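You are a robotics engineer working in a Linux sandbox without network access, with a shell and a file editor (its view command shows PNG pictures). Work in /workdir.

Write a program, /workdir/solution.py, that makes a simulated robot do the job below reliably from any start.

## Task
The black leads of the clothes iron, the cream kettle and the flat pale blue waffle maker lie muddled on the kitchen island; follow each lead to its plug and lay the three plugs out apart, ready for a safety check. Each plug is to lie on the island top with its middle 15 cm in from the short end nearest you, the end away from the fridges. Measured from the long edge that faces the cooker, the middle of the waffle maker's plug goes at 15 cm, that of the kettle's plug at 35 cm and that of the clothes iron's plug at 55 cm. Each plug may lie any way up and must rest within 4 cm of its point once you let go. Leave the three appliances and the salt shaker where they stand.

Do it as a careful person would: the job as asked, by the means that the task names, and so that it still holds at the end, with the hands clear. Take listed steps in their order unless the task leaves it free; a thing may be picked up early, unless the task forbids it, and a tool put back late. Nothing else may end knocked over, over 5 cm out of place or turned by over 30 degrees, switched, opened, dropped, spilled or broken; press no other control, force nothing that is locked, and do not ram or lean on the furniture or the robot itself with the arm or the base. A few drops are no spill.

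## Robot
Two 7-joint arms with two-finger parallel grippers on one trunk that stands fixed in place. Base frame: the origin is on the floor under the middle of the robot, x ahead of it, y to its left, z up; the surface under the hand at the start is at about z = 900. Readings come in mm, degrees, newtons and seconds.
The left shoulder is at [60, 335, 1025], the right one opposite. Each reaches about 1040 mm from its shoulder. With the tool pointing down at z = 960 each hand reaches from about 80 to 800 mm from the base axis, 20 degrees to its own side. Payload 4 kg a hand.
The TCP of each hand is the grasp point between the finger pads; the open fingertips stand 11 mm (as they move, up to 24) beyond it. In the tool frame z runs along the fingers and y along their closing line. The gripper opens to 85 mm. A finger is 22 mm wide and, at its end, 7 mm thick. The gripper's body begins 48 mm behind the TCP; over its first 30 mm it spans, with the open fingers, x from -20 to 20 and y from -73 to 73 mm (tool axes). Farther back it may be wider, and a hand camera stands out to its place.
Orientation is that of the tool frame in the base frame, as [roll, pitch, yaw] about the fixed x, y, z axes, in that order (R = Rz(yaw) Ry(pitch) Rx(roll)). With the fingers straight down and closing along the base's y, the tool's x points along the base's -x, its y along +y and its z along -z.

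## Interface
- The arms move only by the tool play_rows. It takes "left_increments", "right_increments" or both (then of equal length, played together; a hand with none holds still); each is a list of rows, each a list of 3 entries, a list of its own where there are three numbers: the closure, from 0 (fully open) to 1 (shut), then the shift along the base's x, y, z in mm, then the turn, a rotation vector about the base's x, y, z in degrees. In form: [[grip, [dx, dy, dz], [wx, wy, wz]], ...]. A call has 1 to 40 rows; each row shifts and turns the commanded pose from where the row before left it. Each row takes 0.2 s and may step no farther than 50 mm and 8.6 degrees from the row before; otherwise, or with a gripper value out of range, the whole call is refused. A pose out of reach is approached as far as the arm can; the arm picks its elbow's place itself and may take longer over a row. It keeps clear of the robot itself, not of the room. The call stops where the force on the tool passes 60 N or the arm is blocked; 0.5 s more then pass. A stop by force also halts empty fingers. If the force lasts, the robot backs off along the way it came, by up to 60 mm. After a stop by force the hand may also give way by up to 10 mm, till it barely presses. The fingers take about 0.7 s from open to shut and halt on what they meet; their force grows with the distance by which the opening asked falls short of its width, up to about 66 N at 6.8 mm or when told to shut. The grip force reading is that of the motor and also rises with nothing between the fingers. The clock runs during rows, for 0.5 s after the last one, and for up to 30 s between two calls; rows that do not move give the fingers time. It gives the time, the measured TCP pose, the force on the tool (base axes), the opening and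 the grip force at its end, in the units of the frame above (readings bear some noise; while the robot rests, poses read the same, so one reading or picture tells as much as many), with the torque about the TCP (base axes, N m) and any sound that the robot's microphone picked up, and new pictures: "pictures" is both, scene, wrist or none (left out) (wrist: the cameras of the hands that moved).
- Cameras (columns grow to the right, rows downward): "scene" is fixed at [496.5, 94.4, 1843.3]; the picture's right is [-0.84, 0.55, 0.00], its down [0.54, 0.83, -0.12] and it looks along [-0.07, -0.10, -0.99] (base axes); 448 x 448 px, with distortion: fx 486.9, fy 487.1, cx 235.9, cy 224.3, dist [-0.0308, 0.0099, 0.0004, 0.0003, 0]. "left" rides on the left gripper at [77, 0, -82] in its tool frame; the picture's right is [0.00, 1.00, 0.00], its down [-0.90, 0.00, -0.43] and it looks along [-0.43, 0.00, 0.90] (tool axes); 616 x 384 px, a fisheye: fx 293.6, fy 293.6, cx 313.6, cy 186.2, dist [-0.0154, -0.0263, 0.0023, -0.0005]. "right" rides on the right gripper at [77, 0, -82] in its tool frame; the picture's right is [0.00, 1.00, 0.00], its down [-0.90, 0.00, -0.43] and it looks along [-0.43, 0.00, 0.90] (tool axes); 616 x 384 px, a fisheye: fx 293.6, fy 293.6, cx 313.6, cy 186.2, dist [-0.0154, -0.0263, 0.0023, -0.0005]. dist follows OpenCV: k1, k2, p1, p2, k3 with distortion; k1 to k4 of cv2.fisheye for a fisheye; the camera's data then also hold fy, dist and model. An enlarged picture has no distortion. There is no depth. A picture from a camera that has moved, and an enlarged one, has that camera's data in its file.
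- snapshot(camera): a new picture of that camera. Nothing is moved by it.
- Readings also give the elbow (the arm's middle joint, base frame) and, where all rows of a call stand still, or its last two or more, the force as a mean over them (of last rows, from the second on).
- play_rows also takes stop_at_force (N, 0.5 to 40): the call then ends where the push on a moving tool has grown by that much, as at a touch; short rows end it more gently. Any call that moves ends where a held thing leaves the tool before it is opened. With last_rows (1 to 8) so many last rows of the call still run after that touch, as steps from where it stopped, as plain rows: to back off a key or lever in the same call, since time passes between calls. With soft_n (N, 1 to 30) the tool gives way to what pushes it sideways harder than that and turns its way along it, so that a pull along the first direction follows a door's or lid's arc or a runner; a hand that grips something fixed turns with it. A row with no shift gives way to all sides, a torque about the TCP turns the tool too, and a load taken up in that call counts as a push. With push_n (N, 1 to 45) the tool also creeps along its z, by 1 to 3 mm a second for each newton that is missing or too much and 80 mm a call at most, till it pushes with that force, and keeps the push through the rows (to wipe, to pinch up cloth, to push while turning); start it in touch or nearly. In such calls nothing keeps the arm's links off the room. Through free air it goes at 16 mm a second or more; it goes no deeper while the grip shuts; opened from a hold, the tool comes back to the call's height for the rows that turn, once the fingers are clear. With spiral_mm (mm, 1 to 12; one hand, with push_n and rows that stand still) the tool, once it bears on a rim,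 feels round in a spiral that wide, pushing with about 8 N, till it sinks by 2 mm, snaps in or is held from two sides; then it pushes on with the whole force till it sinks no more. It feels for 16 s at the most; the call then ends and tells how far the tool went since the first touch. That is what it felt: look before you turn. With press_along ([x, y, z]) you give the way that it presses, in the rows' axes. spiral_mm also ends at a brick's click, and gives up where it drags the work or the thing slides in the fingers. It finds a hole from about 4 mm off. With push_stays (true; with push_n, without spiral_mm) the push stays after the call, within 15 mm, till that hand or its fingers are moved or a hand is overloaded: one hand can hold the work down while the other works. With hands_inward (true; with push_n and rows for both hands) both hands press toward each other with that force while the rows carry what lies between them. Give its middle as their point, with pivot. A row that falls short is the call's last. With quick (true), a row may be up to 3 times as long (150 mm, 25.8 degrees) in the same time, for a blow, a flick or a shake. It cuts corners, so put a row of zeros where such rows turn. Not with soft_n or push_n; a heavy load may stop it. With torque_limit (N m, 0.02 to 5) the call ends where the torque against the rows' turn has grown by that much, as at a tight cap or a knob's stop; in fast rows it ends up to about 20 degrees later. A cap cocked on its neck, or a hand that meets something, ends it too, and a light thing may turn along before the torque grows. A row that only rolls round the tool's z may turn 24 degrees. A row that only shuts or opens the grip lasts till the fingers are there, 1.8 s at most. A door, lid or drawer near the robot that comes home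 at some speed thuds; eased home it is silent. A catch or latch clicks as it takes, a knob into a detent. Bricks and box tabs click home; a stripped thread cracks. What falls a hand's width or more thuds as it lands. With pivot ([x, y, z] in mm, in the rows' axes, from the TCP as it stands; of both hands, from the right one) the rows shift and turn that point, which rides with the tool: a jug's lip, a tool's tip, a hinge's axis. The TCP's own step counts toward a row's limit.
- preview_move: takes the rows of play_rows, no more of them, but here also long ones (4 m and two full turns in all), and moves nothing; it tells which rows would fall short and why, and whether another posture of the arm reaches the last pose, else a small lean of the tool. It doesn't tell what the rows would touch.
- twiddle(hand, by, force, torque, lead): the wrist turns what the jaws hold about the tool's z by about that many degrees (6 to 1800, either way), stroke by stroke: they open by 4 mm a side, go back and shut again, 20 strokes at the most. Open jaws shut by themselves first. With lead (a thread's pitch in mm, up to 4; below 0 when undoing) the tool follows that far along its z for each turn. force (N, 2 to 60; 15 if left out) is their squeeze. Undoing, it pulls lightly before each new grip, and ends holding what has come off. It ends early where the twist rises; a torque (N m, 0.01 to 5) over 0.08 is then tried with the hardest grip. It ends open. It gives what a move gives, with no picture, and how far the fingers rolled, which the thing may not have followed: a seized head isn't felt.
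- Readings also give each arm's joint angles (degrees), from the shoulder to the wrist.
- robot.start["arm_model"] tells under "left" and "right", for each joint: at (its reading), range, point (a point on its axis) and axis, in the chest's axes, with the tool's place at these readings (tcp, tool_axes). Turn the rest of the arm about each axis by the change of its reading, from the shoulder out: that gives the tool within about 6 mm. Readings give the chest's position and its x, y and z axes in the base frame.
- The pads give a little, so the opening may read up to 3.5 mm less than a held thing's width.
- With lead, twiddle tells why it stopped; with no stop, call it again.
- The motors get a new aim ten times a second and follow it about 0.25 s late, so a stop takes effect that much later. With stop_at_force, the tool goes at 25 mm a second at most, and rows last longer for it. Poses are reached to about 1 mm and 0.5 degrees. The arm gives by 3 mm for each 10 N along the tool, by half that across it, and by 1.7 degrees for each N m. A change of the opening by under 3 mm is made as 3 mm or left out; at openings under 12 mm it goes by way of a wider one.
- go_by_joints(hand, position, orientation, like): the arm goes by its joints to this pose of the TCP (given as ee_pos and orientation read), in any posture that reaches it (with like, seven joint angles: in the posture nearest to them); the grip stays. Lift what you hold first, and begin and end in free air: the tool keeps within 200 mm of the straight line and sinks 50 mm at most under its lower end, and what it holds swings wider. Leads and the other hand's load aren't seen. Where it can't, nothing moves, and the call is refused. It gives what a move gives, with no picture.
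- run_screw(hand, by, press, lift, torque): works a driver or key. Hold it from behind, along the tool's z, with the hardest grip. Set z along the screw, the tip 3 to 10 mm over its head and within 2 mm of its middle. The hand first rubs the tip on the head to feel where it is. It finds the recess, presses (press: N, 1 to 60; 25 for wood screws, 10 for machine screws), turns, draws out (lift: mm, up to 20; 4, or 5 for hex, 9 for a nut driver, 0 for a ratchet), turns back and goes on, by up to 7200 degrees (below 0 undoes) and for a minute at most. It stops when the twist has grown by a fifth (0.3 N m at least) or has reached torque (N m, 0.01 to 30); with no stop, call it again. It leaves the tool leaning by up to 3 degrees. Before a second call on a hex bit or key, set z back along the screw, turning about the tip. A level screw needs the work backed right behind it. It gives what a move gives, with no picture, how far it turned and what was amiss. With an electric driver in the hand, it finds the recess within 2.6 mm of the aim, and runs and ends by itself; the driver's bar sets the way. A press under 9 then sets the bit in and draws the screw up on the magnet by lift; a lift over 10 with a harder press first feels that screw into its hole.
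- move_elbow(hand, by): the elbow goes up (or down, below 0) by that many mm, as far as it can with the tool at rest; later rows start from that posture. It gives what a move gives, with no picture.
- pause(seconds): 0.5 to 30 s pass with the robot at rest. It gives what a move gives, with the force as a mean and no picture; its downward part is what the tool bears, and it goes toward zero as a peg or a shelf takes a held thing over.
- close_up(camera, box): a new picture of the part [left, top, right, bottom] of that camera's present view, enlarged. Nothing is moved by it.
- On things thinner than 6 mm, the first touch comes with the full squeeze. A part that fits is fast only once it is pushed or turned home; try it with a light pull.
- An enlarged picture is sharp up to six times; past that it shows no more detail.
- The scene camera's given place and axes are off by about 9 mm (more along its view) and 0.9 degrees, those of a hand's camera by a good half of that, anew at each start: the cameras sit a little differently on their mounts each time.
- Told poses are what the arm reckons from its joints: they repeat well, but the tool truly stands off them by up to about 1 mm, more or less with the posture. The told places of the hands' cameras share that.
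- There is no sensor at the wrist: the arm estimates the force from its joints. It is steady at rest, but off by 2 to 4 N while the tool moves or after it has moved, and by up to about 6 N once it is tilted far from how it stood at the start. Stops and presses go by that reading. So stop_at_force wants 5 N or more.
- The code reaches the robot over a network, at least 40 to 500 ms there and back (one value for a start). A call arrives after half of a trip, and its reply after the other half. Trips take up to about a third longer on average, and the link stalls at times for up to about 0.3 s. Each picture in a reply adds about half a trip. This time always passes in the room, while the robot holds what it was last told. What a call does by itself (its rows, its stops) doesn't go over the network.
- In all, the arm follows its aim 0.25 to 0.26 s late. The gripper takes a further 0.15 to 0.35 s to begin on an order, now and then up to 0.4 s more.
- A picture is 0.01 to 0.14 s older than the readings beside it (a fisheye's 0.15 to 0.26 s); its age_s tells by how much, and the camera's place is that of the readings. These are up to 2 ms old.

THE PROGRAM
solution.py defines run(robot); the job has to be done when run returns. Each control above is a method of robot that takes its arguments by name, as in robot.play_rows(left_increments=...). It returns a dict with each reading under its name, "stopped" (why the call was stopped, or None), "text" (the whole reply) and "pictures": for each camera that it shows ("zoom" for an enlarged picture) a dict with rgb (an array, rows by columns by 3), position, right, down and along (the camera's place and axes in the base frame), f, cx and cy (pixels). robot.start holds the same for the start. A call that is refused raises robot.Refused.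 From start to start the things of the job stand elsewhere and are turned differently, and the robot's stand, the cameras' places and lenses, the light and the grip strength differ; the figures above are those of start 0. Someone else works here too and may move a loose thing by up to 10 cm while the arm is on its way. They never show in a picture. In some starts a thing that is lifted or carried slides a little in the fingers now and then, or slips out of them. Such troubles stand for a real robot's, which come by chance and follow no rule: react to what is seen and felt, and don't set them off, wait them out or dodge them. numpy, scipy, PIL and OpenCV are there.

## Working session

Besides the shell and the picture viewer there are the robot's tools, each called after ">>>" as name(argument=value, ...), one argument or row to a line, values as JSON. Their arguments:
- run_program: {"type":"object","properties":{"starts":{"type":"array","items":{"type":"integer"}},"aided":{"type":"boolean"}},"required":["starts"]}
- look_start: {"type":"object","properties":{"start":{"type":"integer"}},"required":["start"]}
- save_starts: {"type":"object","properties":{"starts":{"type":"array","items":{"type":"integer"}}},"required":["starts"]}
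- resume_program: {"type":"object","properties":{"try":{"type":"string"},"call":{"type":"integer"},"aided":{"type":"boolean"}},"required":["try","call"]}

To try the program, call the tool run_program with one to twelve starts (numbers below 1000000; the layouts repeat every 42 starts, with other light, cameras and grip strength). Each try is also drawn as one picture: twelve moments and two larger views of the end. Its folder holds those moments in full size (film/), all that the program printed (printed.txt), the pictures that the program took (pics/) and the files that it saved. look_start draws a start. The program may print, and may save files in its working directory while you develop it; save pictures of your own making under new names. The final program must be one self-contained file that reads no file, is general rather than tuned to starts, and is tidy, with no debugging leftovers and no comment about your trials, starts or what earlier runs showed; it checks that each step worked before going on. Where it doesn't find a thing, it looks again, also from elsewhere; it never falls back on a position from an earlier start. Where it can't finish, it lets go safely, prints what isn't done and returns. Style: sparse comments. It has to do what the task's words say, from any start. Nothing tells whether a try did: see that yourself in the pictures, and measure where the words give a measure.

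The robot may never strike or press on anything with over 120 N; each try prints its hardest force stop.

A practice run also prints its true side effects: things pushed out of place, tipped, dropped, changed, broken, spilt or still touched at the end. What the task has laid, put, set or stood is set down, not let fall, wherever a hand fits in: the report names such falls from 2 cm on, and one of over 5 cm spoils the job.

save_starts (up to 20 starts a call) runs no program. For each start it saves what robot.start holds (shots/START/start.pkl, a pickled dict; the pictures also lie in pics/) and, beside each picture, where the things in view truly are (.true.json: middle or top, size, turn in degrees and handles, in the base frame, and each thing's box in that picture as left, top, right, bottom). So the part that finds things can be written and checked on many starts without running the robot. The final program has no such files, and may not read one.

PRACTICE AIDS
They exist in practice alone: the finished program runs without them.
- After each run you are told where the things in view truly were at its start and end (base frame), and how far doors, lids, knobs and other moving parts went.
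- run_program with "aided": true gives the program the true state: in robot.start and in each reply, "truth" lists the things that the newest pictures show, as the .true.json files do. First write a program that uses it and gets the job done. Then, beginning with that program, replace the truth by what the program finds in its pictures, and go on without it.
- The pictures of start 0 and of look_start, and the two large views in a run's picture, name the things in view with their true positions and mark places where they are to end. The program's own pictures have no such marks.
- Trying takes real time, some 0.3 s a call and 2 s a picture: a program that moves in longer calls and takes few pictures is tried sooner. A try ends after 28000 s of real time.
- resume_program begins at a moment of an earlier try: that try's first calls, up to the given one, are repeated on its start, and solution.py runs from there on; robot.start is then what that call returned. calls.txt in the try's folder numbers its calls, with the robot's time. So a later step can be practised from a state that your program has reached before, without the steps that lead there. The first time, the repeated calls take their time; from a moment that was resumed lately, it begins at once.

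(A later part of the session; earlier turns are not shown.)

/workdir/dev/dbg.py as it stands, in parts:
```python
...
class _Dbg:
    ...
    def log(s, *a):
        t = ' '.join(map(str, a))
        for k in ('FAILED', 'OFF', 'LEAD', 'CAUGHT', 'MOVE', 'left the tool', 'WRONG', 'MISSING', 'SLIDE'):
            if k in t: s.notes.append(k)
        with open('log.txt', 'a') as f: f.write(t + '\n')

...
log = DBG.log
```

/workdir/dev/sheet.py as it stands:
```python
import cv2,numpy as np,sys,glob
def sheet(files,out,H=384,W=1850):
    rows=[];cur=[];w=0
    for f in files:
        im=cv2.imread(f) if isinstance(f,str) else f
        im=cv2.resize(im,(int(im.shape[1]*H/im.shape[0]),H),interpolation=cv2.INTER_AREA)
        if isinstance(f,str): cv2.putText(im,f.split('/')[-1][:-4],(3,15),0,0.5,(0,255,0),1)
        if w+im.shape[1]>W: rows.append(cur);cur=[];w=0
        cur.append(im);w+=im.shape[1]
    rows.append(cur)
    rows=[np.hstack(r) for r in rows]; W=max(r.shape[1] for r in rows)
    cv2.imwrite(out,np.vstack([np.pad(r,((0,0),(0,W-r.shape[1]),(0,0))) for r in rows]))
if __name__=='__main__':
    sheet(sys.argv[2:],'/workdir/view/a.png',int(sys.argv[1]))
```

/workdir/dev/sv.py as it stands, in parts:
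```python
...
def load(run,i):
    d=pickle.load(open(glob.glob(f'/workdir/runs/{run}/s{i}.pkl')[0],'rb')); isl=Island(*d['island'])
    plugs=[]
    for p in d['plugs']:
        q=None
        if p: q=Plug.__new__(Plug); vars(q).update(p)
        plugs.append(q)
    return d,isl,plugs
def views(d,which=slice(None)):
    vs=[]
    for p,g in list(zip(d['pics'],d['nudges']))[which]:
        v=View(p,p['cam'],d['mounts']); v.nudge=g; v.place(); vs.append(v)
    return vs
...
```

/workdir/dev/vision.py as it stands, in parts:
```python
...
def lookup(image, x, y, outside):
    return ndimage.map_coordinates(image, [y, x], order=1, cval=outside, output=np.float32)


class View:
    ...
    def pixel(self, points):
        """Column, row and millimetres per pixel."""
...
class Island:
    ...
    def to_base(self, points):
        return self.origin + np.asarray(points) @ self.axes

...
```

```bash
cd /workdir/dev; ./lg2.sh 022_start82 022_start83 022_start81 022_start44; grep -h "SURVEY\|fit\|island" ../runs/022_start82/log.txt | head -4 | cut -c1-200; grep -h "SURVEY" ../runs/022_start83/log.txt | head -3| cut -c1-200; cat sv.py
```

```text
== 022_start82
S0 m39 L10 L320 L410 [162 56 73] | I home [24 4 10] c13 w36 spin-30 g36.0 F3 tug 0.0
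S1 m98 L10 L325 L235 [162 56 12] | W home [2 2 -1] c3 w36 spin0 g39.2 F3 tug inf
S2 m177 L325 L240 MISSING [12 56 12]
S3 m193 L450 L325 L240 [12 56 12] | K home [-1 2 -1] c29 w36 spin25 g36.0 F3 tug 1.8
S4 m280 L445 L325 L240 [12 4 12] [12 4 12]
== 022_start83
S0 m5 L450 L10!e130 L430!e130 [94 57 126]
S1 m59 L450 L425 L285 [94 57 126] | W home [0 0 8] c14 w36 spin-12 g36.0 F5 tug 3.2
S2 m159 L445 L320 L280 [8 57 126] | K home [-1 1 12] c22 w36 spin-74 g36.0 F3 tug 1.7
S3 m184 L445 L325 L280 [8 9 126] | I home [-1 -1 16] c18 w36 spin0 g37.2 F3 tug 0.0
S4 m186 L450 L320 L235 [8 9 29] | I home [-1 -1 3] c15 w36 spin0 g36.0 F3 tug 0.0
S5 m195 L445 L320 L210 [8 9 35] | I home [-1 -1 10] c18 w36 spin0 g36.0 F3 tug 0.0
S6 m248 L450 L320 L200 [8 9 7] [8 9 7]
== 022_start81
S0 m63 L450 L320 L205 [170 65 81] | I home [33 1 2] c2 w36 spin0 g36.0 F3 tug 0.0
S1 m219 L450 L325 L135 [170 65 5] | W home [33 0 -1] c88 w11 spin-4 g3.5 F5 tug 3.2
S2 m136 L445 L325 L135 [21 53 5] | K home [-1 5 -1] c65 w36 spin-20 g36.0 F4 tug 4.1
S3 m212 L445 L325 L135 [26 2 5] | W home [0 -1 -1] c27 w36 spin52 g40.0 F2 tug 4.4
S4 m194 L450 L325 L140 [6 9 5] [6 9 5]
== 022_start44
S0 m129 L450 L320 L190 [167 117 85] | K home [9 2 3] c98 w36 spin67 g36.4 F2 tug 3.6
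S1 m244 L450 L325 L190 [172 21 85] | W home [2 -1 3] c67 w36 spin-160 g36.1 F2 tug 3.8
S2 m264 L450 L325 L350 [34 21 85] | I home [25 -1 3] c4 w36 spin0 g36.4 F4 tug 0.0
S3 m263 L455 L325 L260 [34 21 2] | W home [25 -1 -1] c61 w23 spin-31 g24.1 F4 tug 1.5
S4 m249 L455 L325 L260 [2 21 2] [2 21 2]
  fit 3.09
  island 0.70 [[1.0, -0.0], [1.0, -0.0]]
SURVEY 0 margin 39 | [171. 310.] m48 L10 e1 y-2 t9/1 | [173. 401.] m9 L320 e2 y0 t6/4 | [211. 508.] m2 L410 e1 y0 t5/3  strays 358
  fit 3.09
SURVEY 0 margin 5 | [225. 211.] m11 L450 e1 y-1 t18/17 | [171. 425.] m10 L10 e130 y21 t26/5 WRONG | [165. 295.] m22 L430 e130 y-24 t6/23 WRONG  strays 378
SURVEY 1 margin 59 | [225. 211.] m11 L450 e1 y0 t18/17 | [164. 294.] m5 L425 e0 y-1 t6/5 | [172. 425.] m13 L285 e0 y-1 t25/23  strays 470
SURVEY 2 margin 159 | [148. 146.] m28 L445 e1 y-1 t27/26 | [165. 294.] m16 L320 e1 y-2 t6/5 | [171. 425.] m10 L280 e0 y-2 t27/23  strays 409
"""sv.py run 0 1 2 ... : traced leads per survey, with over/under, beside the scene zoom"""
import sys,pickle,glob
from plan import *
from sheet import sheet
COL=[(255,160,0),(0,220,255),(255,0,255),(0,255,0)]
def load(run,i):
    d=pickle.load(open(glob.glob(f'/workdir/runs/{run}/s{i}.pkl')[0],'rb')); isl=Island(*d['island'])
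    plugs=[]
    for p in d['plugs']:
        q=None
        if p: q=Plug.__new__(Plug); vars(q).update(p)
        plugs.append(q)
    return d,isl,plugs
def views(d,which=slice(None)):
    vs=[]
    for p,g in list(zip(d['pics'],d['nudges']))[which]:
        v=View(p,p['cam'],d['mounts']); v.nudge=g; v.place(); vs.append(v)
    return vs
def draw(d,isl,plugs,name,S=0.8,box=(0,420,60,620)):
    v=views(d,slice(-2,-1))[0]; G=grid(np.arange(box[0],box[1],1/S),np.arange(box[2],box[3],1/S),[10])[:,:,0]
    im=np.nan_to_num(colours(v,isl.to_base(G)))[...,::-1].clip(0,255).astype('u1').copy(); im=(im*.6+70).astype('u1')
    px=lambda P:np.int32((((P[...,1::-1]-(box[2],box[0]))*S)*8).round())
    for p in d['strays']: cv2.circle(im,px(p),6,(0,0,255),-1,shift=3)
    segs=[]
    for p,c in zip(plugs,COL):
        if not p: continue
        segs+=[((a[2]+b[2])/2,a,b,c) for a,b in zip(p.lead,p.lead[1:])]
        cv2.polylines(im,[px(p.points(np.array([[0,-33,0],[0,-20,0],[18,-20,0],[18,20,0],[-18,20,0],[-18,-20,0],[0,-20,0.]])))],False,c,1,cv2.LINE_AA,3)
    for z,a,b,c in sorted(segs,key=lambda s:s[0]):
        n=unit(np.array([a[1]-b[1],b[0]-a[0],0]))*3.8
        cv2.fillConvexPoly(im,px(np.array([a+n,b+n,b-n,a-n])),(0,0,0),cv2.LINE_AA,3)
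        k=np.clip(.55+z/90,0,1); w=np.clip((z-40)/40,0,.7); e=(b-a)*.15
        cv2.line(im,px(a-e),px(b+e),tuple(float(x*k*(1-w)+255*w) for x in c),2,cv2.LINE_AA,3)
    for g in GOALS: cv2.drawMarker(im,px(g)//8,(0,255,0),0,8)
    cv2.putText(im,name,(5,18),0,.6,(0,0,0),2); return im
if __name__=='__main__':
    out=[]
    for a in sys.argv[1:]:
        if 'start' in a: run=a; continue
        out.append(draw(*load(run,int(a)),run.split('start')[1]+'/'+a))
    sheet(out,'/workdir/view/a.png',336,1800)
```

```bash
cd /workdir/dev; export OMP_NUM_THREADS=1 OPENBLAS_NUM_THREADS=1; python sv.py 022_start82 0 1 2 3 022_start83 0 1 2 3; cat t33.py | head -30; cat re1.py
```

```text
from sv import *
out=[]
for spec in sys.argv[1:]:
    run,i,c,R,which=spec.split(':'); d,isl,plugs=load(run,int(i)); vs=views(d); c=isl.to_base(np.array(eval(c),float)); R=float(R)
    for j in which:
        v=vs[int(j)]; x,y,s=v.pixel(c); r=R/s; Z=300/(2*r)
        im=cv2.warpAffine(v.rgb[...,::-1].copy(),np.array([[Z,0,150-Z*x],[0,Z,150-Z*y]]),(300,300),flags=cv2.INTER_CUBIC)
        out.append((255*(im/255)**.7).astype('u1'))
sheet(out,'/workdir/view/a.png',300,1800)
"""re-interpret recorded surveys"""
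from job import *
from sv import load,draw,sheet,COL
import sys,time,resource,glob,job as J,vision,os
N=['waffle iron plug','kettle base plug','iron plug']
class D:
    def frame(s,i): return ''
    def survey(s,job,views,scene,tracer): s.tracer=tracer; s.views=views
J.DBG=D(); fits=[]; J.log=lambda *a:fits.append(a[-1])
def redo(run,i):
    d,isl,plugs=load(run,i); j=Job.__new__(Job); j.mounts=d['mounts']; j.island=isl; j.kettle=d['K']; j.calibrated=True; j.expected={}
    vs=[View(p,p['cam'],j.mounts) for p in d['pics']]
    return d,isl,j.interpret(vs)
def line(d,scene):
    msg=''
    for k,(p,n) in enumerate(zip(scene.plugs,N)):
        if not p: msg+='| MISSING '; continue
        T=d['T'][n]; ax=scene.island.axes.T@p.axes; e=norm(scene.island.to_base([*scene.middle(k),0])[:2]-T['centre'][:2]); y=wrap(bearing(ax[:,0])-T['yaw']); t=np.degrees(np.arccos(ax[2,2]))
        bad=e>9 or (T['tilt']<75 and (abs(y)>12 or abs(t-T['tilt'])>15)) or (k<2 and abs(5*len(p.lead)-LENGTHS[k])>30)
        msg+='| m%d L%d e%d y%d t%d/%d %s'%(p.misfit,5*len(p.lead),e,y,t,T['tilt'],'BAD '*int(bad))
    return 'margin %.0f %s'%(scene.margin,msg)
if __name__=='__main__':
    out=[]
    for a in sys.argv[1:]:
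        if 'start' in a and ':' not in a: run=a; continue
        if ':' in a: run,a=a.split(':')
        t=time.time(); d,isl,scene=redo(run,int(a)); name=run.split('start')[1]+'/'+a
        print(name,'%.0fs %dMB'%(time.time()-t,resource.getrusage(0).ru_maxrss/1024),fits[-1],scene and line(d,scene),flush=True)
        if scene: d['strays']=scene.strays; out.append(draw(d,isl,scene.plugs,name))
    sheet(out,os.environ.get('OUT','/workdir/view/a.png'),336,1800)
```

View /workdir/view/a.png

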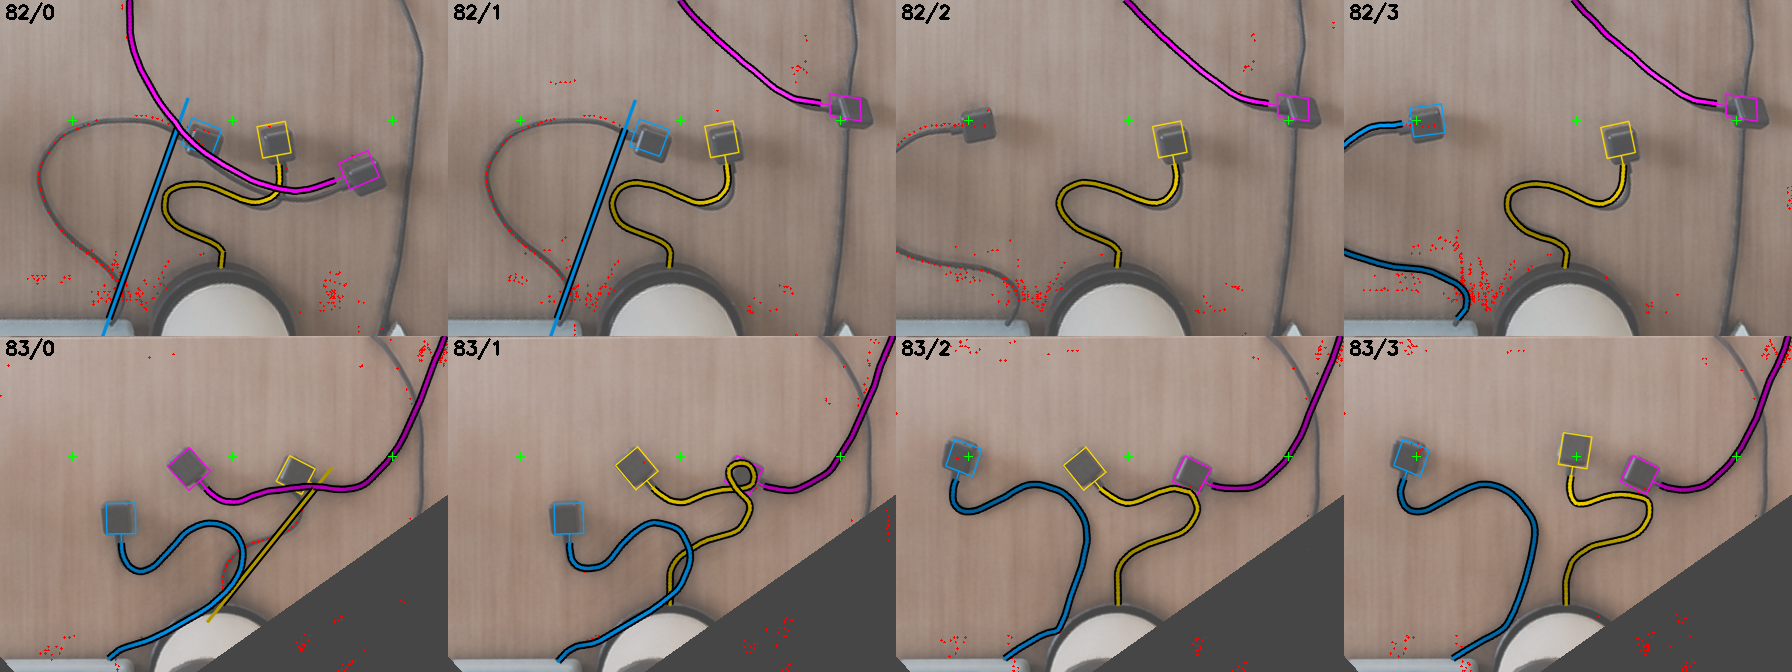

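```bash
cd /workdir/dev; export OMP_NUM_THREADS=1 OPENBLAS_NUM_THREADS=1; cat > t48.py <<'E'
"""crops with the black outline drawn: run:i:centre:R:which"""
from sv import *
out=[]
for spec in sys.argv[1:]:
    run,i,c,R,which=spec.split(':'); d,isl,plugs=load(run,int(i)); vs=views(d); c=isl.to_base(np.array(eval(c),float)); R=float(R)
    for j in which:
        v=vs[int(j)]; x,y,s=v.pixel(c); r=R/s; Z=300/(2*r)
        im=cv2.warpAffine(v.rgb[...,::-1].copy(),np.array([[Z,0,150-Z*x],[0,Z,150-Z*y]]),(300,300),flags=cv2.INTER_CUBIC)
        im=(255*(im/255)**.7).astype('u1')
        gy,gx=np.mgrid[:300,:300]; o=lookup(v.outline,2*((gx-150)/Z+x)+40.5,2*((gy-150)/Z+y)+40.5,20.)>0
        im[cv2.morphologyEx(o.astype('u1'),cv2.MORPH_GRADIENT,np.ones((2,2),'u1'))>0]=(0,255,0)
        out.append(im)
sheet(out,'/workdir/view/a.png',300,1500)
E
python t48.py "022_start82:0:(170,270,20):90:0123456789" "022_start82:2:(155,150,20):90:0123456789"
```

```text
(no output)
```

View /workdir/view/a.png

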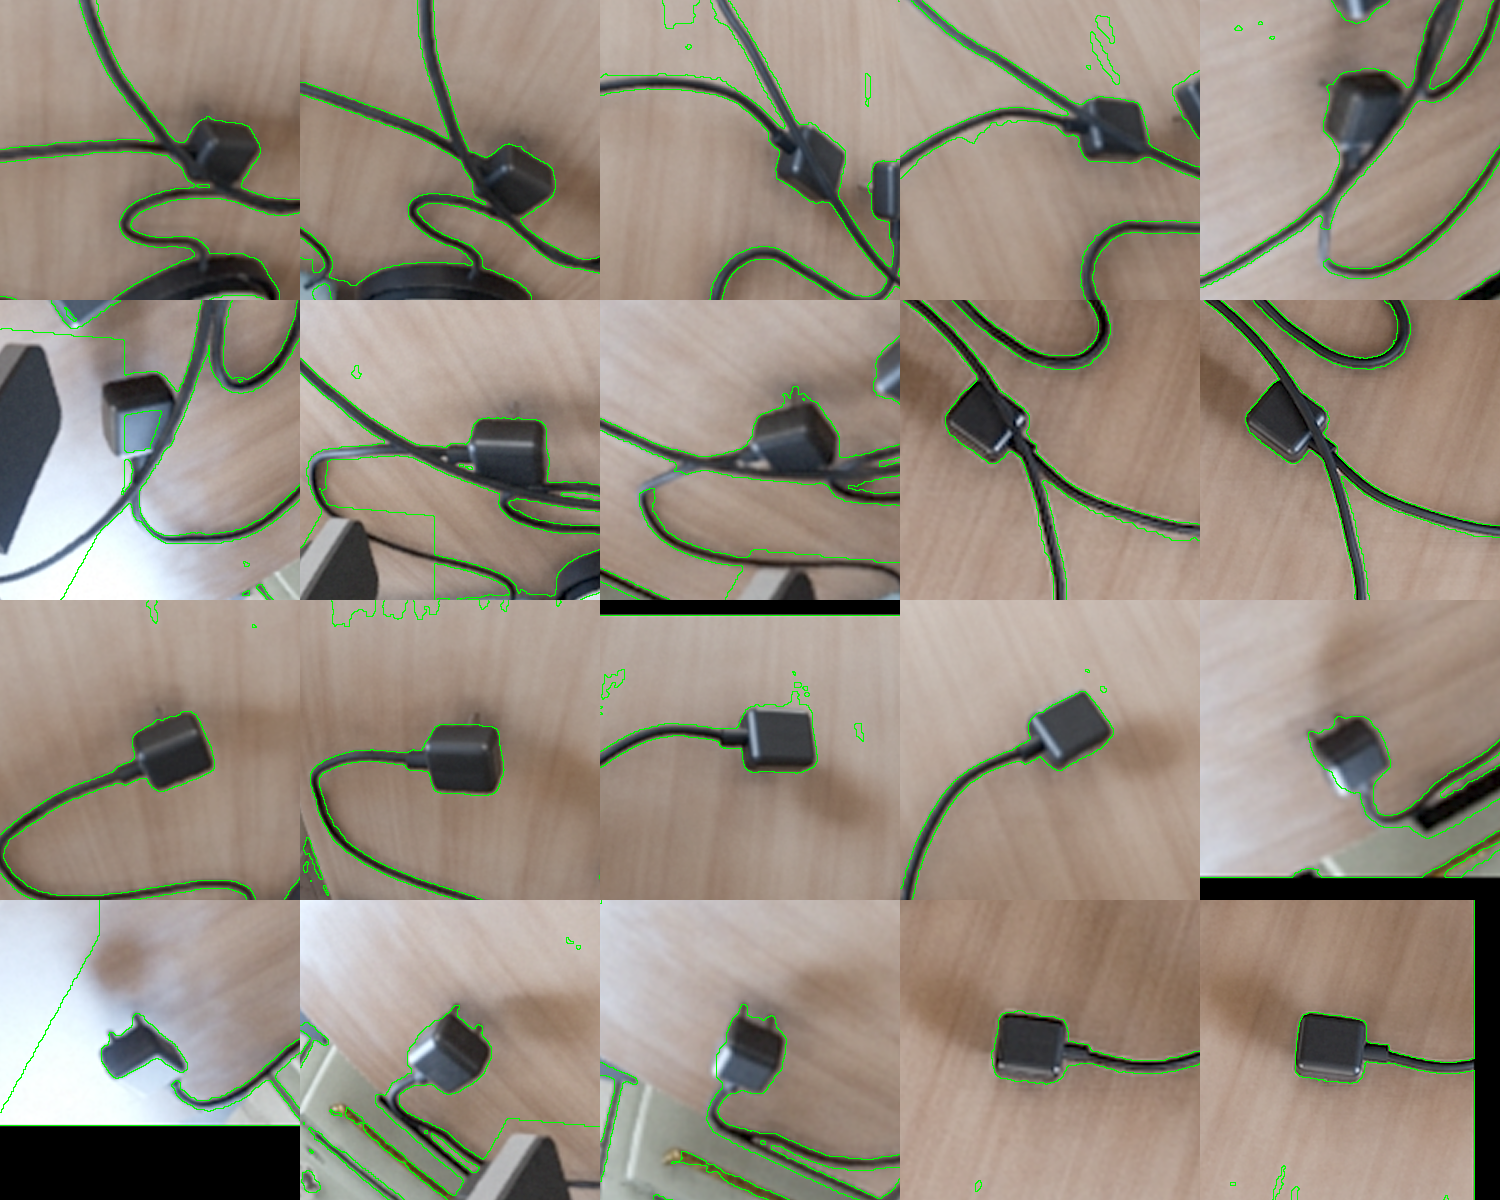

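```bash
cd /workdir/dev; cat reall.py; python - <<'E'
import glob,re,os
n=0;bad=[]
for f in sorted(glob.glob('../runs/0*/log.txt')):
    run=f.split('/')[2]
    for l in open(f):
        if l.startswith('SURVEY'):
            i=l.split()[1]
            if not os.path.exists(f'../runs/{run}/s{i}.pkl'): continue
            n+=1
            m=re.findall(r'm(\d+) L(\d+) e(\d+) y(-?\d+)',l)
            if 'MISSING' in l or len(m)<3 or any(int(x[2])>9 for x in m) or abs(int(m[0][1])-450)>35 or abs(int(m[1][1])-323)>35 or max(int(x[0]) for x in m)>100:
                bad.append(run+':'+i); print(run,i,l.split()[3],m)
print(n,len(bad)); open('bad.txt','w').write(' '.join(bad))
E
```

```text
"""re-interpret all recorded surveys of the given runs; keep light copies in /tmp/light"""
from re1 import *
import pickle
os.makedirs('/workdir/light',exist_ok=True)
for run in sys.argv[1:]:
    run=os.path.basename(run.rstrip('/'))
    for i in range(40):
        if not os.path.exists(f'/workdir/runs/{run}/s{i}.pkl'): break
        d,isl,scene=redo(run,i)
        print(run,i,scene and line(d,scene),scene and J.DBG.tracer.outlets[0,:2].round(),flush=True)
        if not scene: continue
        d.pop('pics'); d.update(plugs=[p and vars(p) for p in scene.plugs],leads=scene.leads,strays=scene.strays,outlets=J.DBG.tracer.outlets,solid=scene.solid.data,margin=scene.margin)
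        pickle.dump(d,open(f'/workdir/light/{run}_{i}.pkl','wb'))
009_start0 9 51 [('79', '430', '2', '-2'), ('104', '320', '8', '3'), ('36', '375', '6', '-17')]
009_start0 12 14 [('123', '430', '3', '0'), ('19', '320', '1', '4'), ('29', '345', '0', '-1')]
009_start0 13 12 [('107', '430', '10', '-61'), ('31', '320', '0', '3'), ('27', '345', '0', '0')]
009_start0 14 26 [('18', '320', '0', '0'), ('26', '340', '8', '-21')]
009_start0 15 29 [('12', '315', '0', '0'), ('25', '340', '4', '-30')]
009_start0 16 29 [('115', '430', '3', '-11'), ('46', '320', '1', '-1'), ('24', '335', '0', '0')]
009_start23 1 48 [('25', '90', '2', '0'), ('11', '320', '3', '1'), ('28', '750', '1', '2')]
009_start23 2 54 [('22', '85', '2', '-1'), ('9', '320', '2', '0'), ('5', '290', '2', '0')]
009_start23 4 171 [('111', '425', '3', '-13'), ('12', '320', '2', '1'), ('5', '290', '1', '0')]
009_start29 1 55 [('14', '430', '1', '-1'), ('14', '320', '1', '2'), ('38', '190', '10', '-26')]
009_start29 5 13 [('15', '535', '0', '0'), ('81', '315', '6', '21'), ('40', '185', '9', '-51')]
009_start29 7 73 [('14', '425', '0', '2'), ('59', '320', '7', '2'), ('24', '200', '10', '34')]
009_start29 8 81 [('40', '425', '3', '-3'), ('12', '315', '2', '-1'), ('24', '200', '10', '41')]
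009_start29 9 56 [('2', '430', '0', '0'), ('104', '315', '3', '0'), ('27', '200', '10', '50')]
009_start29 10 73 [('6', '425', '2', '-1'), ('20', '315', '8', '-6'), ('20', '200', '10', '26')]
009_start29 11 21 [('11', '425', '1', '5'), ('21', '315', '8', '-11'), ('26', '200', '10', '34')]
009_start29 12 74 [('14', '425', '0', '5'), ('28', '315', '8', '-7'), ('21', '195', '10', '39')]
009_start29 13 4 [('8', '425', '1', '3'), ('20', '315', '7', '-6'), ('25', '195', '10', '40')]
009_start29 14 50 [('3', '430', '0', '2'), ('23', '315', '7', '22'), ('30', '200', '10', '16')]
009_start29 15 72 [('7', '425', '0', '0'), ('43', '315', '1', '4'), ('44', '200', '10', '-77')]
009_start29 16 178 [('29', '430', '3', '-6'), ('6', '315', '8', '-7'), ('25', '200', '10', '49')]
009_start29 17 94 [('53', '425', '6', '40'), ('52', '320', '1', '0'), ('30', '195', '10', '51')]
009_start29 18 101 [('41', '425', '2', '-4'), ('62', '315', '1', '4'), ('18', '200', '10', '5')]
010_start10 0 149 [('23', '430', '2', '-1'), ('26', '240', '0', '-1')]
010_start10 1 148 [('21', '435', '1', '2'), ('23', '240', '0', '-1')]
010_start10 2 155 [('22', '430', '1', '0'), ('9', '200', '0', '0')]
010_start10 3 155 [('19', '430', '0', '0'), ('7', '195', '0', '0')]
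010_start10 4 157 [('27', '430', '1', '-1'), ('9', '200', '0', '0')]
010_start10 5 155 [('21', '440', '0', '-2'), ('6', '200', '1', '0')]
010_start10 6 153 [('17', '430', '1', '-1'), ('12', '200', '1', '-1')]
010_start10 7 157 [('19', '430', '0', '-2'), ('5', '200', '0', '0')]
010_start10 8 158 [('13', '430', '1', '-2'), ('7', '195', '0', '0')]
010_start10 9 190 [('12', '430', '0', '-1'), ('124', '320', '2', '4'), ('4', '200', '0', '0')]
010_start12 0 9 [('38', '430', '0', '2'), ('84', '320', '2', '-2')]
010_start12 1 11 [('95', '425', '0', '2'), ('109', '225', '1', '2')]
010_start2 0 0 []
010_start2 1 0 [('117', '200', '1', '1')]
010_start2 2 0 [('121', '315', '2', '11')]
010_start2 3 0 [('96', '320', '2', '0')]
010_start2 4 0 []
010_start2 5 0 []
010_start2 6 0 []
010_start2 7 0 []
010_start7 3 41 [('27', '425', '0', '-3'), ('36', '315', '1', '-1')]
010_start7 4 45 [('28', '420', '0', '-3'), ('51', '320', '1', '-1')]
010_start7 5 43 [('24', '425', '0', '-2'), ('44', '320', '1', '3')]
010_start8 0 19 [('41', '430', '1', '1'), ('54', '210', '2', '0')]
010_start8 1 25 [('34', '435', '0', '0'), ('106', '325', '7', '0'), ('38', '210', '2', '-3')]
011_start15 3 59 [('2', '320', '1', '0'), ('5', '130', '1', '-1')]
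011_start15 4 47 [('2', '320', '1', '0'), ('3', '130', '1', '-1')]
011_start15 5 67 [('3', '325', '1', '-1'), ('3', '130', '1', '0')]
011_start15 6 64 [('2', '320', '1', '-1'), ('2', '130', '0', '-1')]
011_start15 7 60 [('3', '325', '1', '0'), ('3', '130', '1', '-2')]
011_start15 8 63 [('2', '320', '1', '0'), ('3', '130', '1', '-2')]
011_start15 9 62 [('3', '320', '1', '-1'), ('5', '130', '2', '-3')]
011_start15 10 57 [('5', '325', '2', '-1'), ('2', '130', '1', '-1')]
011_start15 11 67 [('3', '325', '0', '-1'), ('2', '130', '1', '-2')]
011_start15 12 63 [('2', '325', '0', '0'), ('3', '130', '1', '-2')]
011_start16 6 192 [('136', '430', '1', '-8'), ('12', '320', '0', '0'), ('4', '190', '0', '0')]
011_start6 1 72 [('16', '425', '1', '-5'), ('186', '325', '2', '24'), ('2', '160', '1', '0')]
011_start6 2 28 [('5', '425', '1', '0'), ('3', '160', '1', '1')]
011_start6 3 38 [('7', '420', '1', '-1'), ('2', '160', '1', '0')]
011_start6 4 91 [('6', '425', '1', '0'), ('179', '320', '3', '21'), ('2', '160', '1', '0')]
011_start6 5 50 [('8', '420', '1', '0'), ('17', '125', '1', '1')]
011_start6 6 99 [('6', '430', '1', '0'), ('157', '320', '4', '26'), ('14', '125', '1', '2')]
013_start20 2 91 [('129', '425', '9', '-20'), ('10', '325', '1', '-1'), ('5', '145', '1', '0')]
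013_start20 3 121 [('138', '430', '9', '-5'), ('7', '330', '2', '0'), ('3', '145', '1', '0')]
013_start21 1 168 [('3', '425', '0', '0'), ('2', '280', '1', '0'), ('1', '245', '1', '0')]
013_start24 6 14 [('5', '450', '61', '102'), ('43', '10', '61', '-105'), ('3', '215', '1', '-1')]
013_start27 0 58 [('2', '365', '0', '1'), ('4', '320', '1', '-1'), ('1', '165', '0', '0')]
013_start27 3 90 [('3', '375', '1', '1'), ('46', '320', '7', '-177'), ('6', '130', '2', '0')]
013_start27 6 53 [('13', '390', '0', '4'), ('11', '320', '0', '0'), ('18', '130', '3', '0')]
013_start27 7 68 [('13', '395', '0', '4'), ('13', '320', '6', '1'), ('18', '130', '3', '-1')]
013_start27 8 65 [('12', '400', '1', '3'), ('10', '320', '6', '-1'), ('8', '130', '2', '-1')]
013_start27 10 61 [('13', '385', '0', '3'), ('11', '320', '0', '0'), ('18', '130', '3', '-1')]
015_start17 1 184 [('106', '455', '3', '-1'), ('3', '325', '0', '1'), ('3', '140', '1', '1')]
015_start20 5 90 [('133', '450', '6', '5'), ('0', '330', '0', '-1'), ('3', '145', '1', '0')]
015_start27 0 22 [('3', '365', '0', '0'), ('3', '330', '1', '0'), ('1', '165', '0', '0')]
015_start27 2 38 [('18', '80', '0', '-2'), ('4', '340', '1', '-1'), ('8', '130', '2', '-1')]
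015_start27 4 122 [('14', '410', '0', '2'), ('9', '330', '0', '0'), ('4', '130', '1', '-1')]
015_start27 5 112 [('14', '395', '0', '1'), ('1', '330', '0', '0'), ('8', '130', '2', '-1')]
015_start27 6 90 [('39', '385', '8', '-4'), ('44', '320', '9', '-179'), ('15', '130', '3', '-1')]
015_start27 7 83 [('24', '10', '8', '-1'), ('33', '320', '9', '0'), ('16', '130', '3', '0')]
015_start27 8 119 [('38', '395', '8', '1'), ('45', '320', '9', '-177'), ('8', '130', '2', '-1')]
015_start27 10 111 [('33', '380', '7', '-4'), ('33', '325', '10', '-176'), ('8', '130', '2', '-1')]
015_start29 4 95 [('10', '450', '1', '-1'), ('29', '320', '10', '-4'), ('4', '270', '1', '-1')]
015_start5 5 183 [('30', '450', '10', '-15'), ('6', '320', '0', '-1'), ('4', '160', '2', '0')]
015_start5 11 113 [('32', '355', '9', '-168'), ('10', '320', '1', '0'), ('4', '160', '2', '0')]
016_start27 0 2 [('3', '95', '0', '1'), ('2', '325', '1', '0'), ('1', '165', '0', '1')]
016_start27 1 3 [('6', '10', '195', '-1'), ('3', '325', '196', '5'), ('2', '165', '0', '0')]
016_start27 2 24 [('3', '375', '0', '1'), ('10', '320', '0', '0'), ('20', '125', '3', '0')]
016_start27 3 90 [('23', '575', '0', '-2'), ('32', '325', '2', '-7'), ('17', '125', '3', '0')]
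016_start27 4 69 [('26', '580', '0', '-2'), ('19', '100', '0', '1'), ('8', '125', '2', '0')]
016_start27 5 31 [('26', '10', '1', '-1'), ('12', '320', '0', '0'), ('21', '125', '3', '0')]
016_start27 6 24 [('25', '10', '0', '0'), ('3', '325', '0', '0'), ('18', '125', '3', '0')]
016_start27 7 23 [('26', '10', '1', '-2'), ('3', '320', '0', '0'), ('7', '125', '1', '0')]
016_start27 8 89 [('26', '635', '1', '-1'), ('1', '325', '1', '0'), ('9', '125', '2', '0')]
016_start31 5 0 [('5', '10', '0', '-1'), ('7', '330', '0', '0'), ('2', '125', '0', '0')]
016_start31 6 1 [('2', '10', '410', '30'), ('11', '330', '1', '0'), ('4', '345', '408', '-29')]
016_start31 7 64 [('1', '10', '393', '34'), ('16', '330', '0', '3'), ('5', '345', '393', '-34')]
016_start31 8 69 [('44', '10', '101', '154'), ('8', '335', '1', '2'), ('5', '340', '94', '-108')]
016_start31 9 68 [('57', '10', '84', '97'), ('8', '335', '0', '3'), ('4', '360', '86', '-115')]
016_start31 10 66 [('39', '10', '231', '131'), ('11', '330', '0', '1'), ('7', '385', '232', '-133')]
016_start31 11 80 [('55', '10', '257', '179'), ('75', '330', '0', '18'), ('7', '385', '246', '-135')]
016_start31 12 60 [('50', '10', '260', '-43'), ('106', '325', '2', '-5'), ('14', '385', '262', '-134')]
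016_start31 13 73 [('57', '10', '279', '170'), ('106', '330', '2', '5'), ('14', '385', '266', '-126')]
016_start31 14 60 [('34', '10', '279', '166'), ('72', '335', '1', '1'), ('7', '385', '266', '-128')]
016_start31 15 56 [('48', '10', '276', '161'), ('26', '325', '1', '0'), ('11', '380', '264', '-123')]
016_start33 9 163 [('116', '445', '3', '-10'), ('0', '330', '1', '0'), ('3', '270', '1', '2')]
017_start41 0 34 [('11', '445', '2', '0'), ('55', '415', '8', '0'), ('4', '280', '1', '0')]
021_start17 1 275 [('108', '450', '3', '-1'), ('3', '325', '1', '2'), ('3', '140', '1', '1')]
021_start17 4 260 [('101', '455', '3', '3'), ('37', '325', '1', '0'), ('2', '140', '1', '0')]
022_start80 0 128 [('0', '585', '0', '0'), ('8', '325', '0', '0'), ('2', '275', '1', '0')]
022_start81 2 136 [('139', '445', '5', '1'), ('16', '325', '1', '4'), ('10', '135', '2', '0')]
022_start82 0 39 [('48', '10', '1', '-2'), ('9', '320', '2', '0'), ('2', '410', '1', '0')]
022_start82 1 98 [('29', '10', '1', '-1'), ('2', '325', '2', '0'), ('8', '235', '1', '1')]
022_start82 2 177 [('2', '325', '1', '0'), ('8', '240', '1', '0')]
022_start82 3 193 [('241', '450', '3', '-3'), ('13', '325', '2', '1'), ('9', '240', '1', '1')]
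022_start83 0 5 [('11', '450', '1', '-1'), ('10', '10', '130', '21'), ('22', '430', '130', '-24')]
022_start83 1 59 [('11', '450', '1', '0'), ('5', '425', '0', '-1'), ('13', '285', '0', '-1')]
451 120
```

```bash
cd /workdir/dev; export OMP_NUM_THREADS=1 OPENBLAS_NUM_THREADS=1; sed -i 's/j.expected={}/j.expected={}; j.trust=15/' re1.py; (OUT=/workdir/view/b.png python re1.py 016_start27 0 1 2 3 5 > /tmp/o1 &  python re1.py 022_start80 0 015_start27 0 4 015_start5 11 013_start21 1 > /tmp/o2; wait); cat /tmp/o1 /tmp/o2; python -c "
import cv2,numpy as np
from sheet import sheet
sheet([cv2.imread('/workdir/view/b.png'),cv2.imread('/workdir/view/a.png')],'/workdir/view/a.png',672,1800)"
```

```text
27/0 10s 307MB 2.96 margin 56 | m3 L365 e0 y1 t4/3 BAD | m2 L325 e1 y0 t11/10 | m1 L165 e0 y1 t0/1 
27/1 13s 401MB 3.18 margin 42 | m3 L95 e0 y1 t4/3 BAD | m6 L325 e1 y2 t11/10 | m2 L165 e0 y0 t0/1 
27/2 13s 412MB 3.01 margin 8 | m10 L500 e196 y-4 t14/3 BAD | m3 L285 e196 y5 t4/10 BAD | m20 L125 e3 y0 t17/7 
27/3 14s 421MB 2.97 margin 86 | m23 L520 e0 y-2 t9/11 BAD | m34 L325 e2 y-7 t6/10 | m9 L125 e2 y0 t13/7 
27/5 12s 425MB 2.89 margin 131 | m26 L450 e1 y-1 t11/9 | m12 L320 e0 y0 t16/15 | m21 L125 e3 y-1 t18/7 
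80/0 9s 302MB 2.94 margin 118 | m0 L585 e0 y0 t0/0 BAD | m8 L320 e0 y0 t2/0 | m2 L275 e1 y0 t11/11 
27/0 10s 406MB 3.02 margin 116 | m3 L385 e0 y0 t4/3 BAD | m3 L325 e1 y0 t11/10 | m1 L165 e0 y0 t1/1 
27/4 12s 417MB 3.01 margin 29 | m14 L10 e0 y2 t56/55 BAD | m9 L330 e0 y0 t43/42 | m4 L130 e1 y-1 t9/6 
5/11 11s 417MB 2.98 margin 94 | m32 L350 e4 y-168 t74/90 BAD | m10 L325 e1 y0 t37/36 | m4 L160 e2 y0 t7/7 
21/1 12s 417MB 2.88 margin 167 | m3 L450 e0 y0 t5/3 | m2 L330 e1 y0 t8/6 | m1 L245 e1 y0 t10/8 
```

View /workdir/view/a.png

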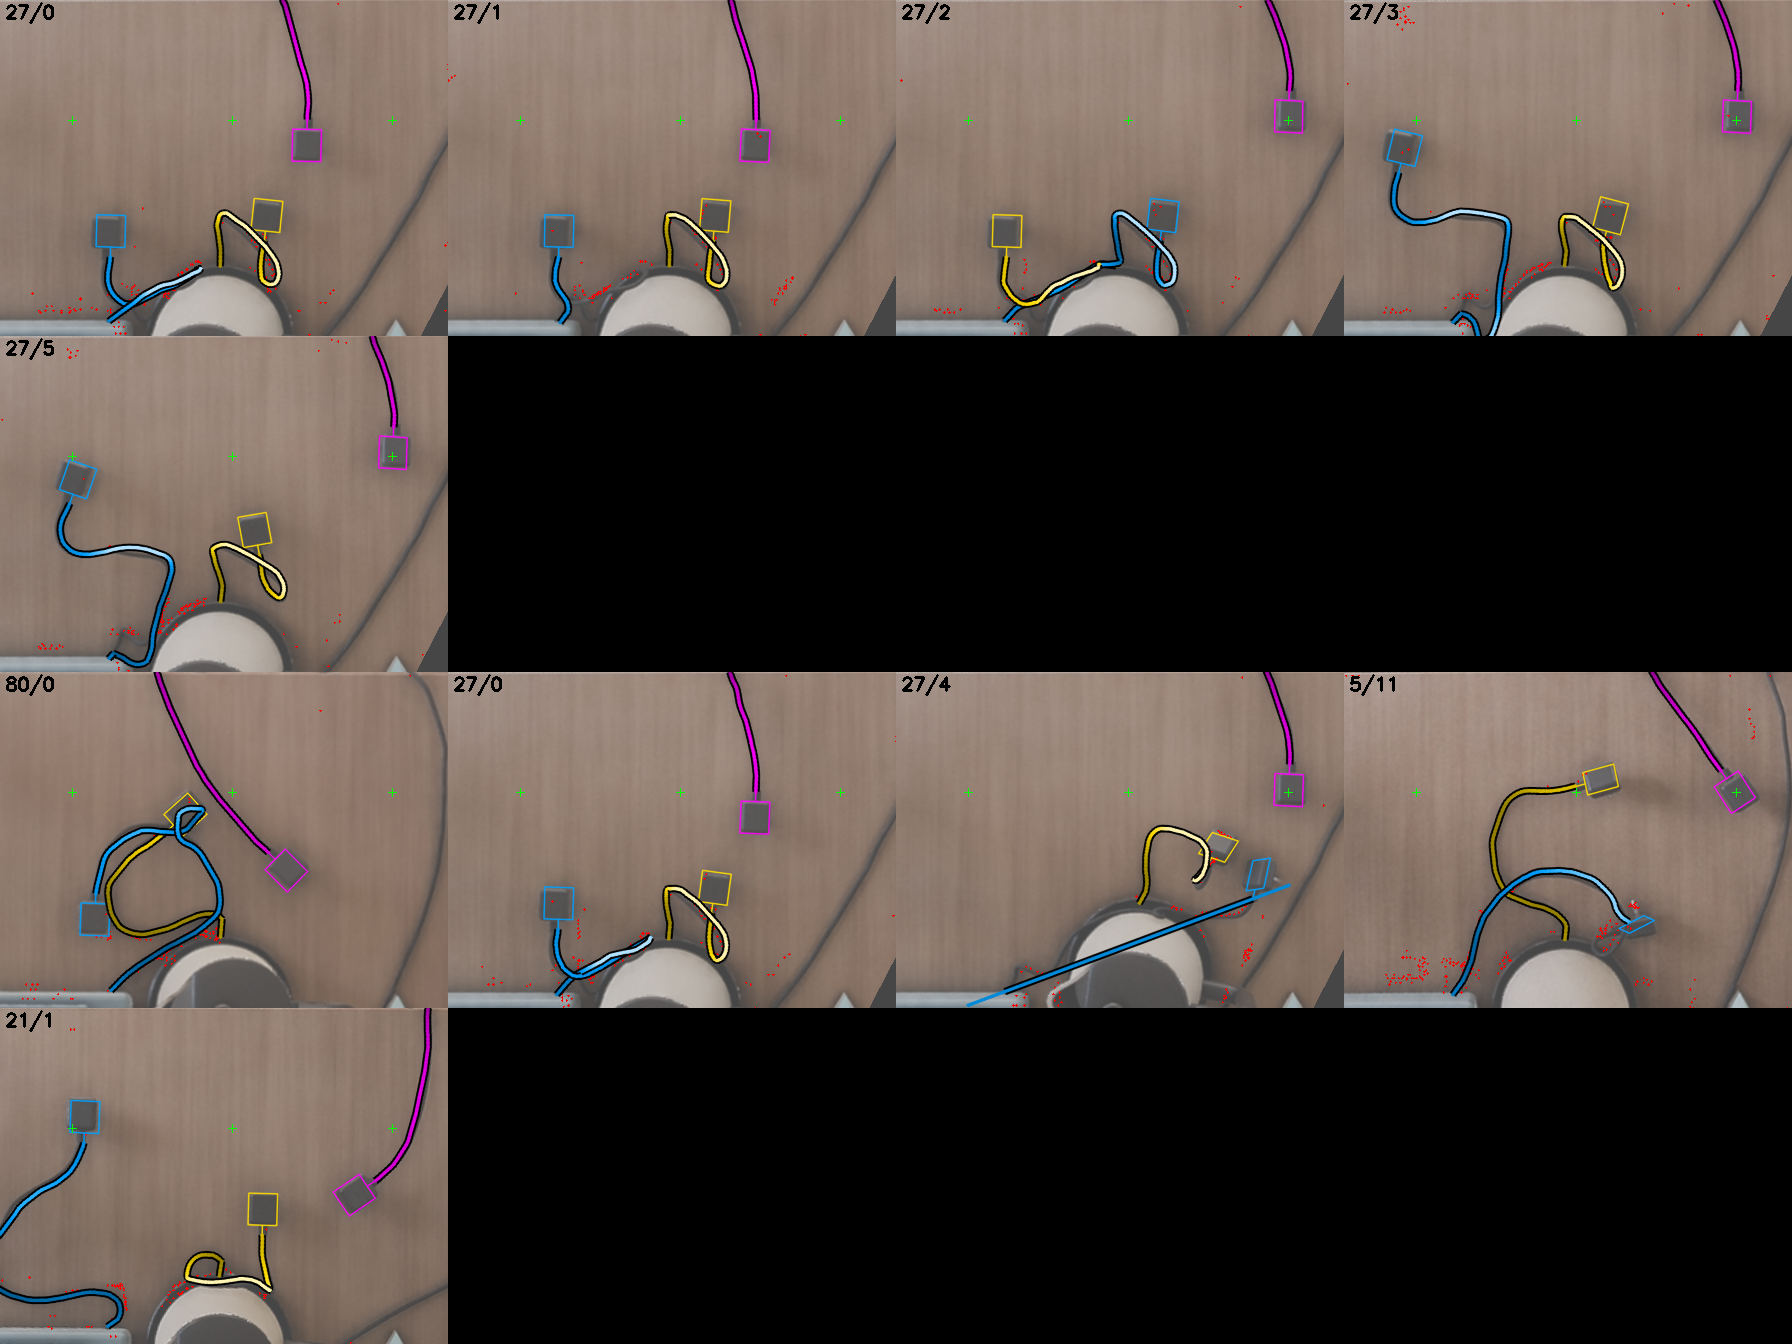

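```bash
cd /workdir/dev; export OMP_NUM_THREADS=1 OPENBLAS_NUM_THREADS=1; python t48.py "022_start80:0:(190,280,15):60:0123456789" "016_start27:1:(370,260,40):110:0123456789"
```

```text
(no output)
```

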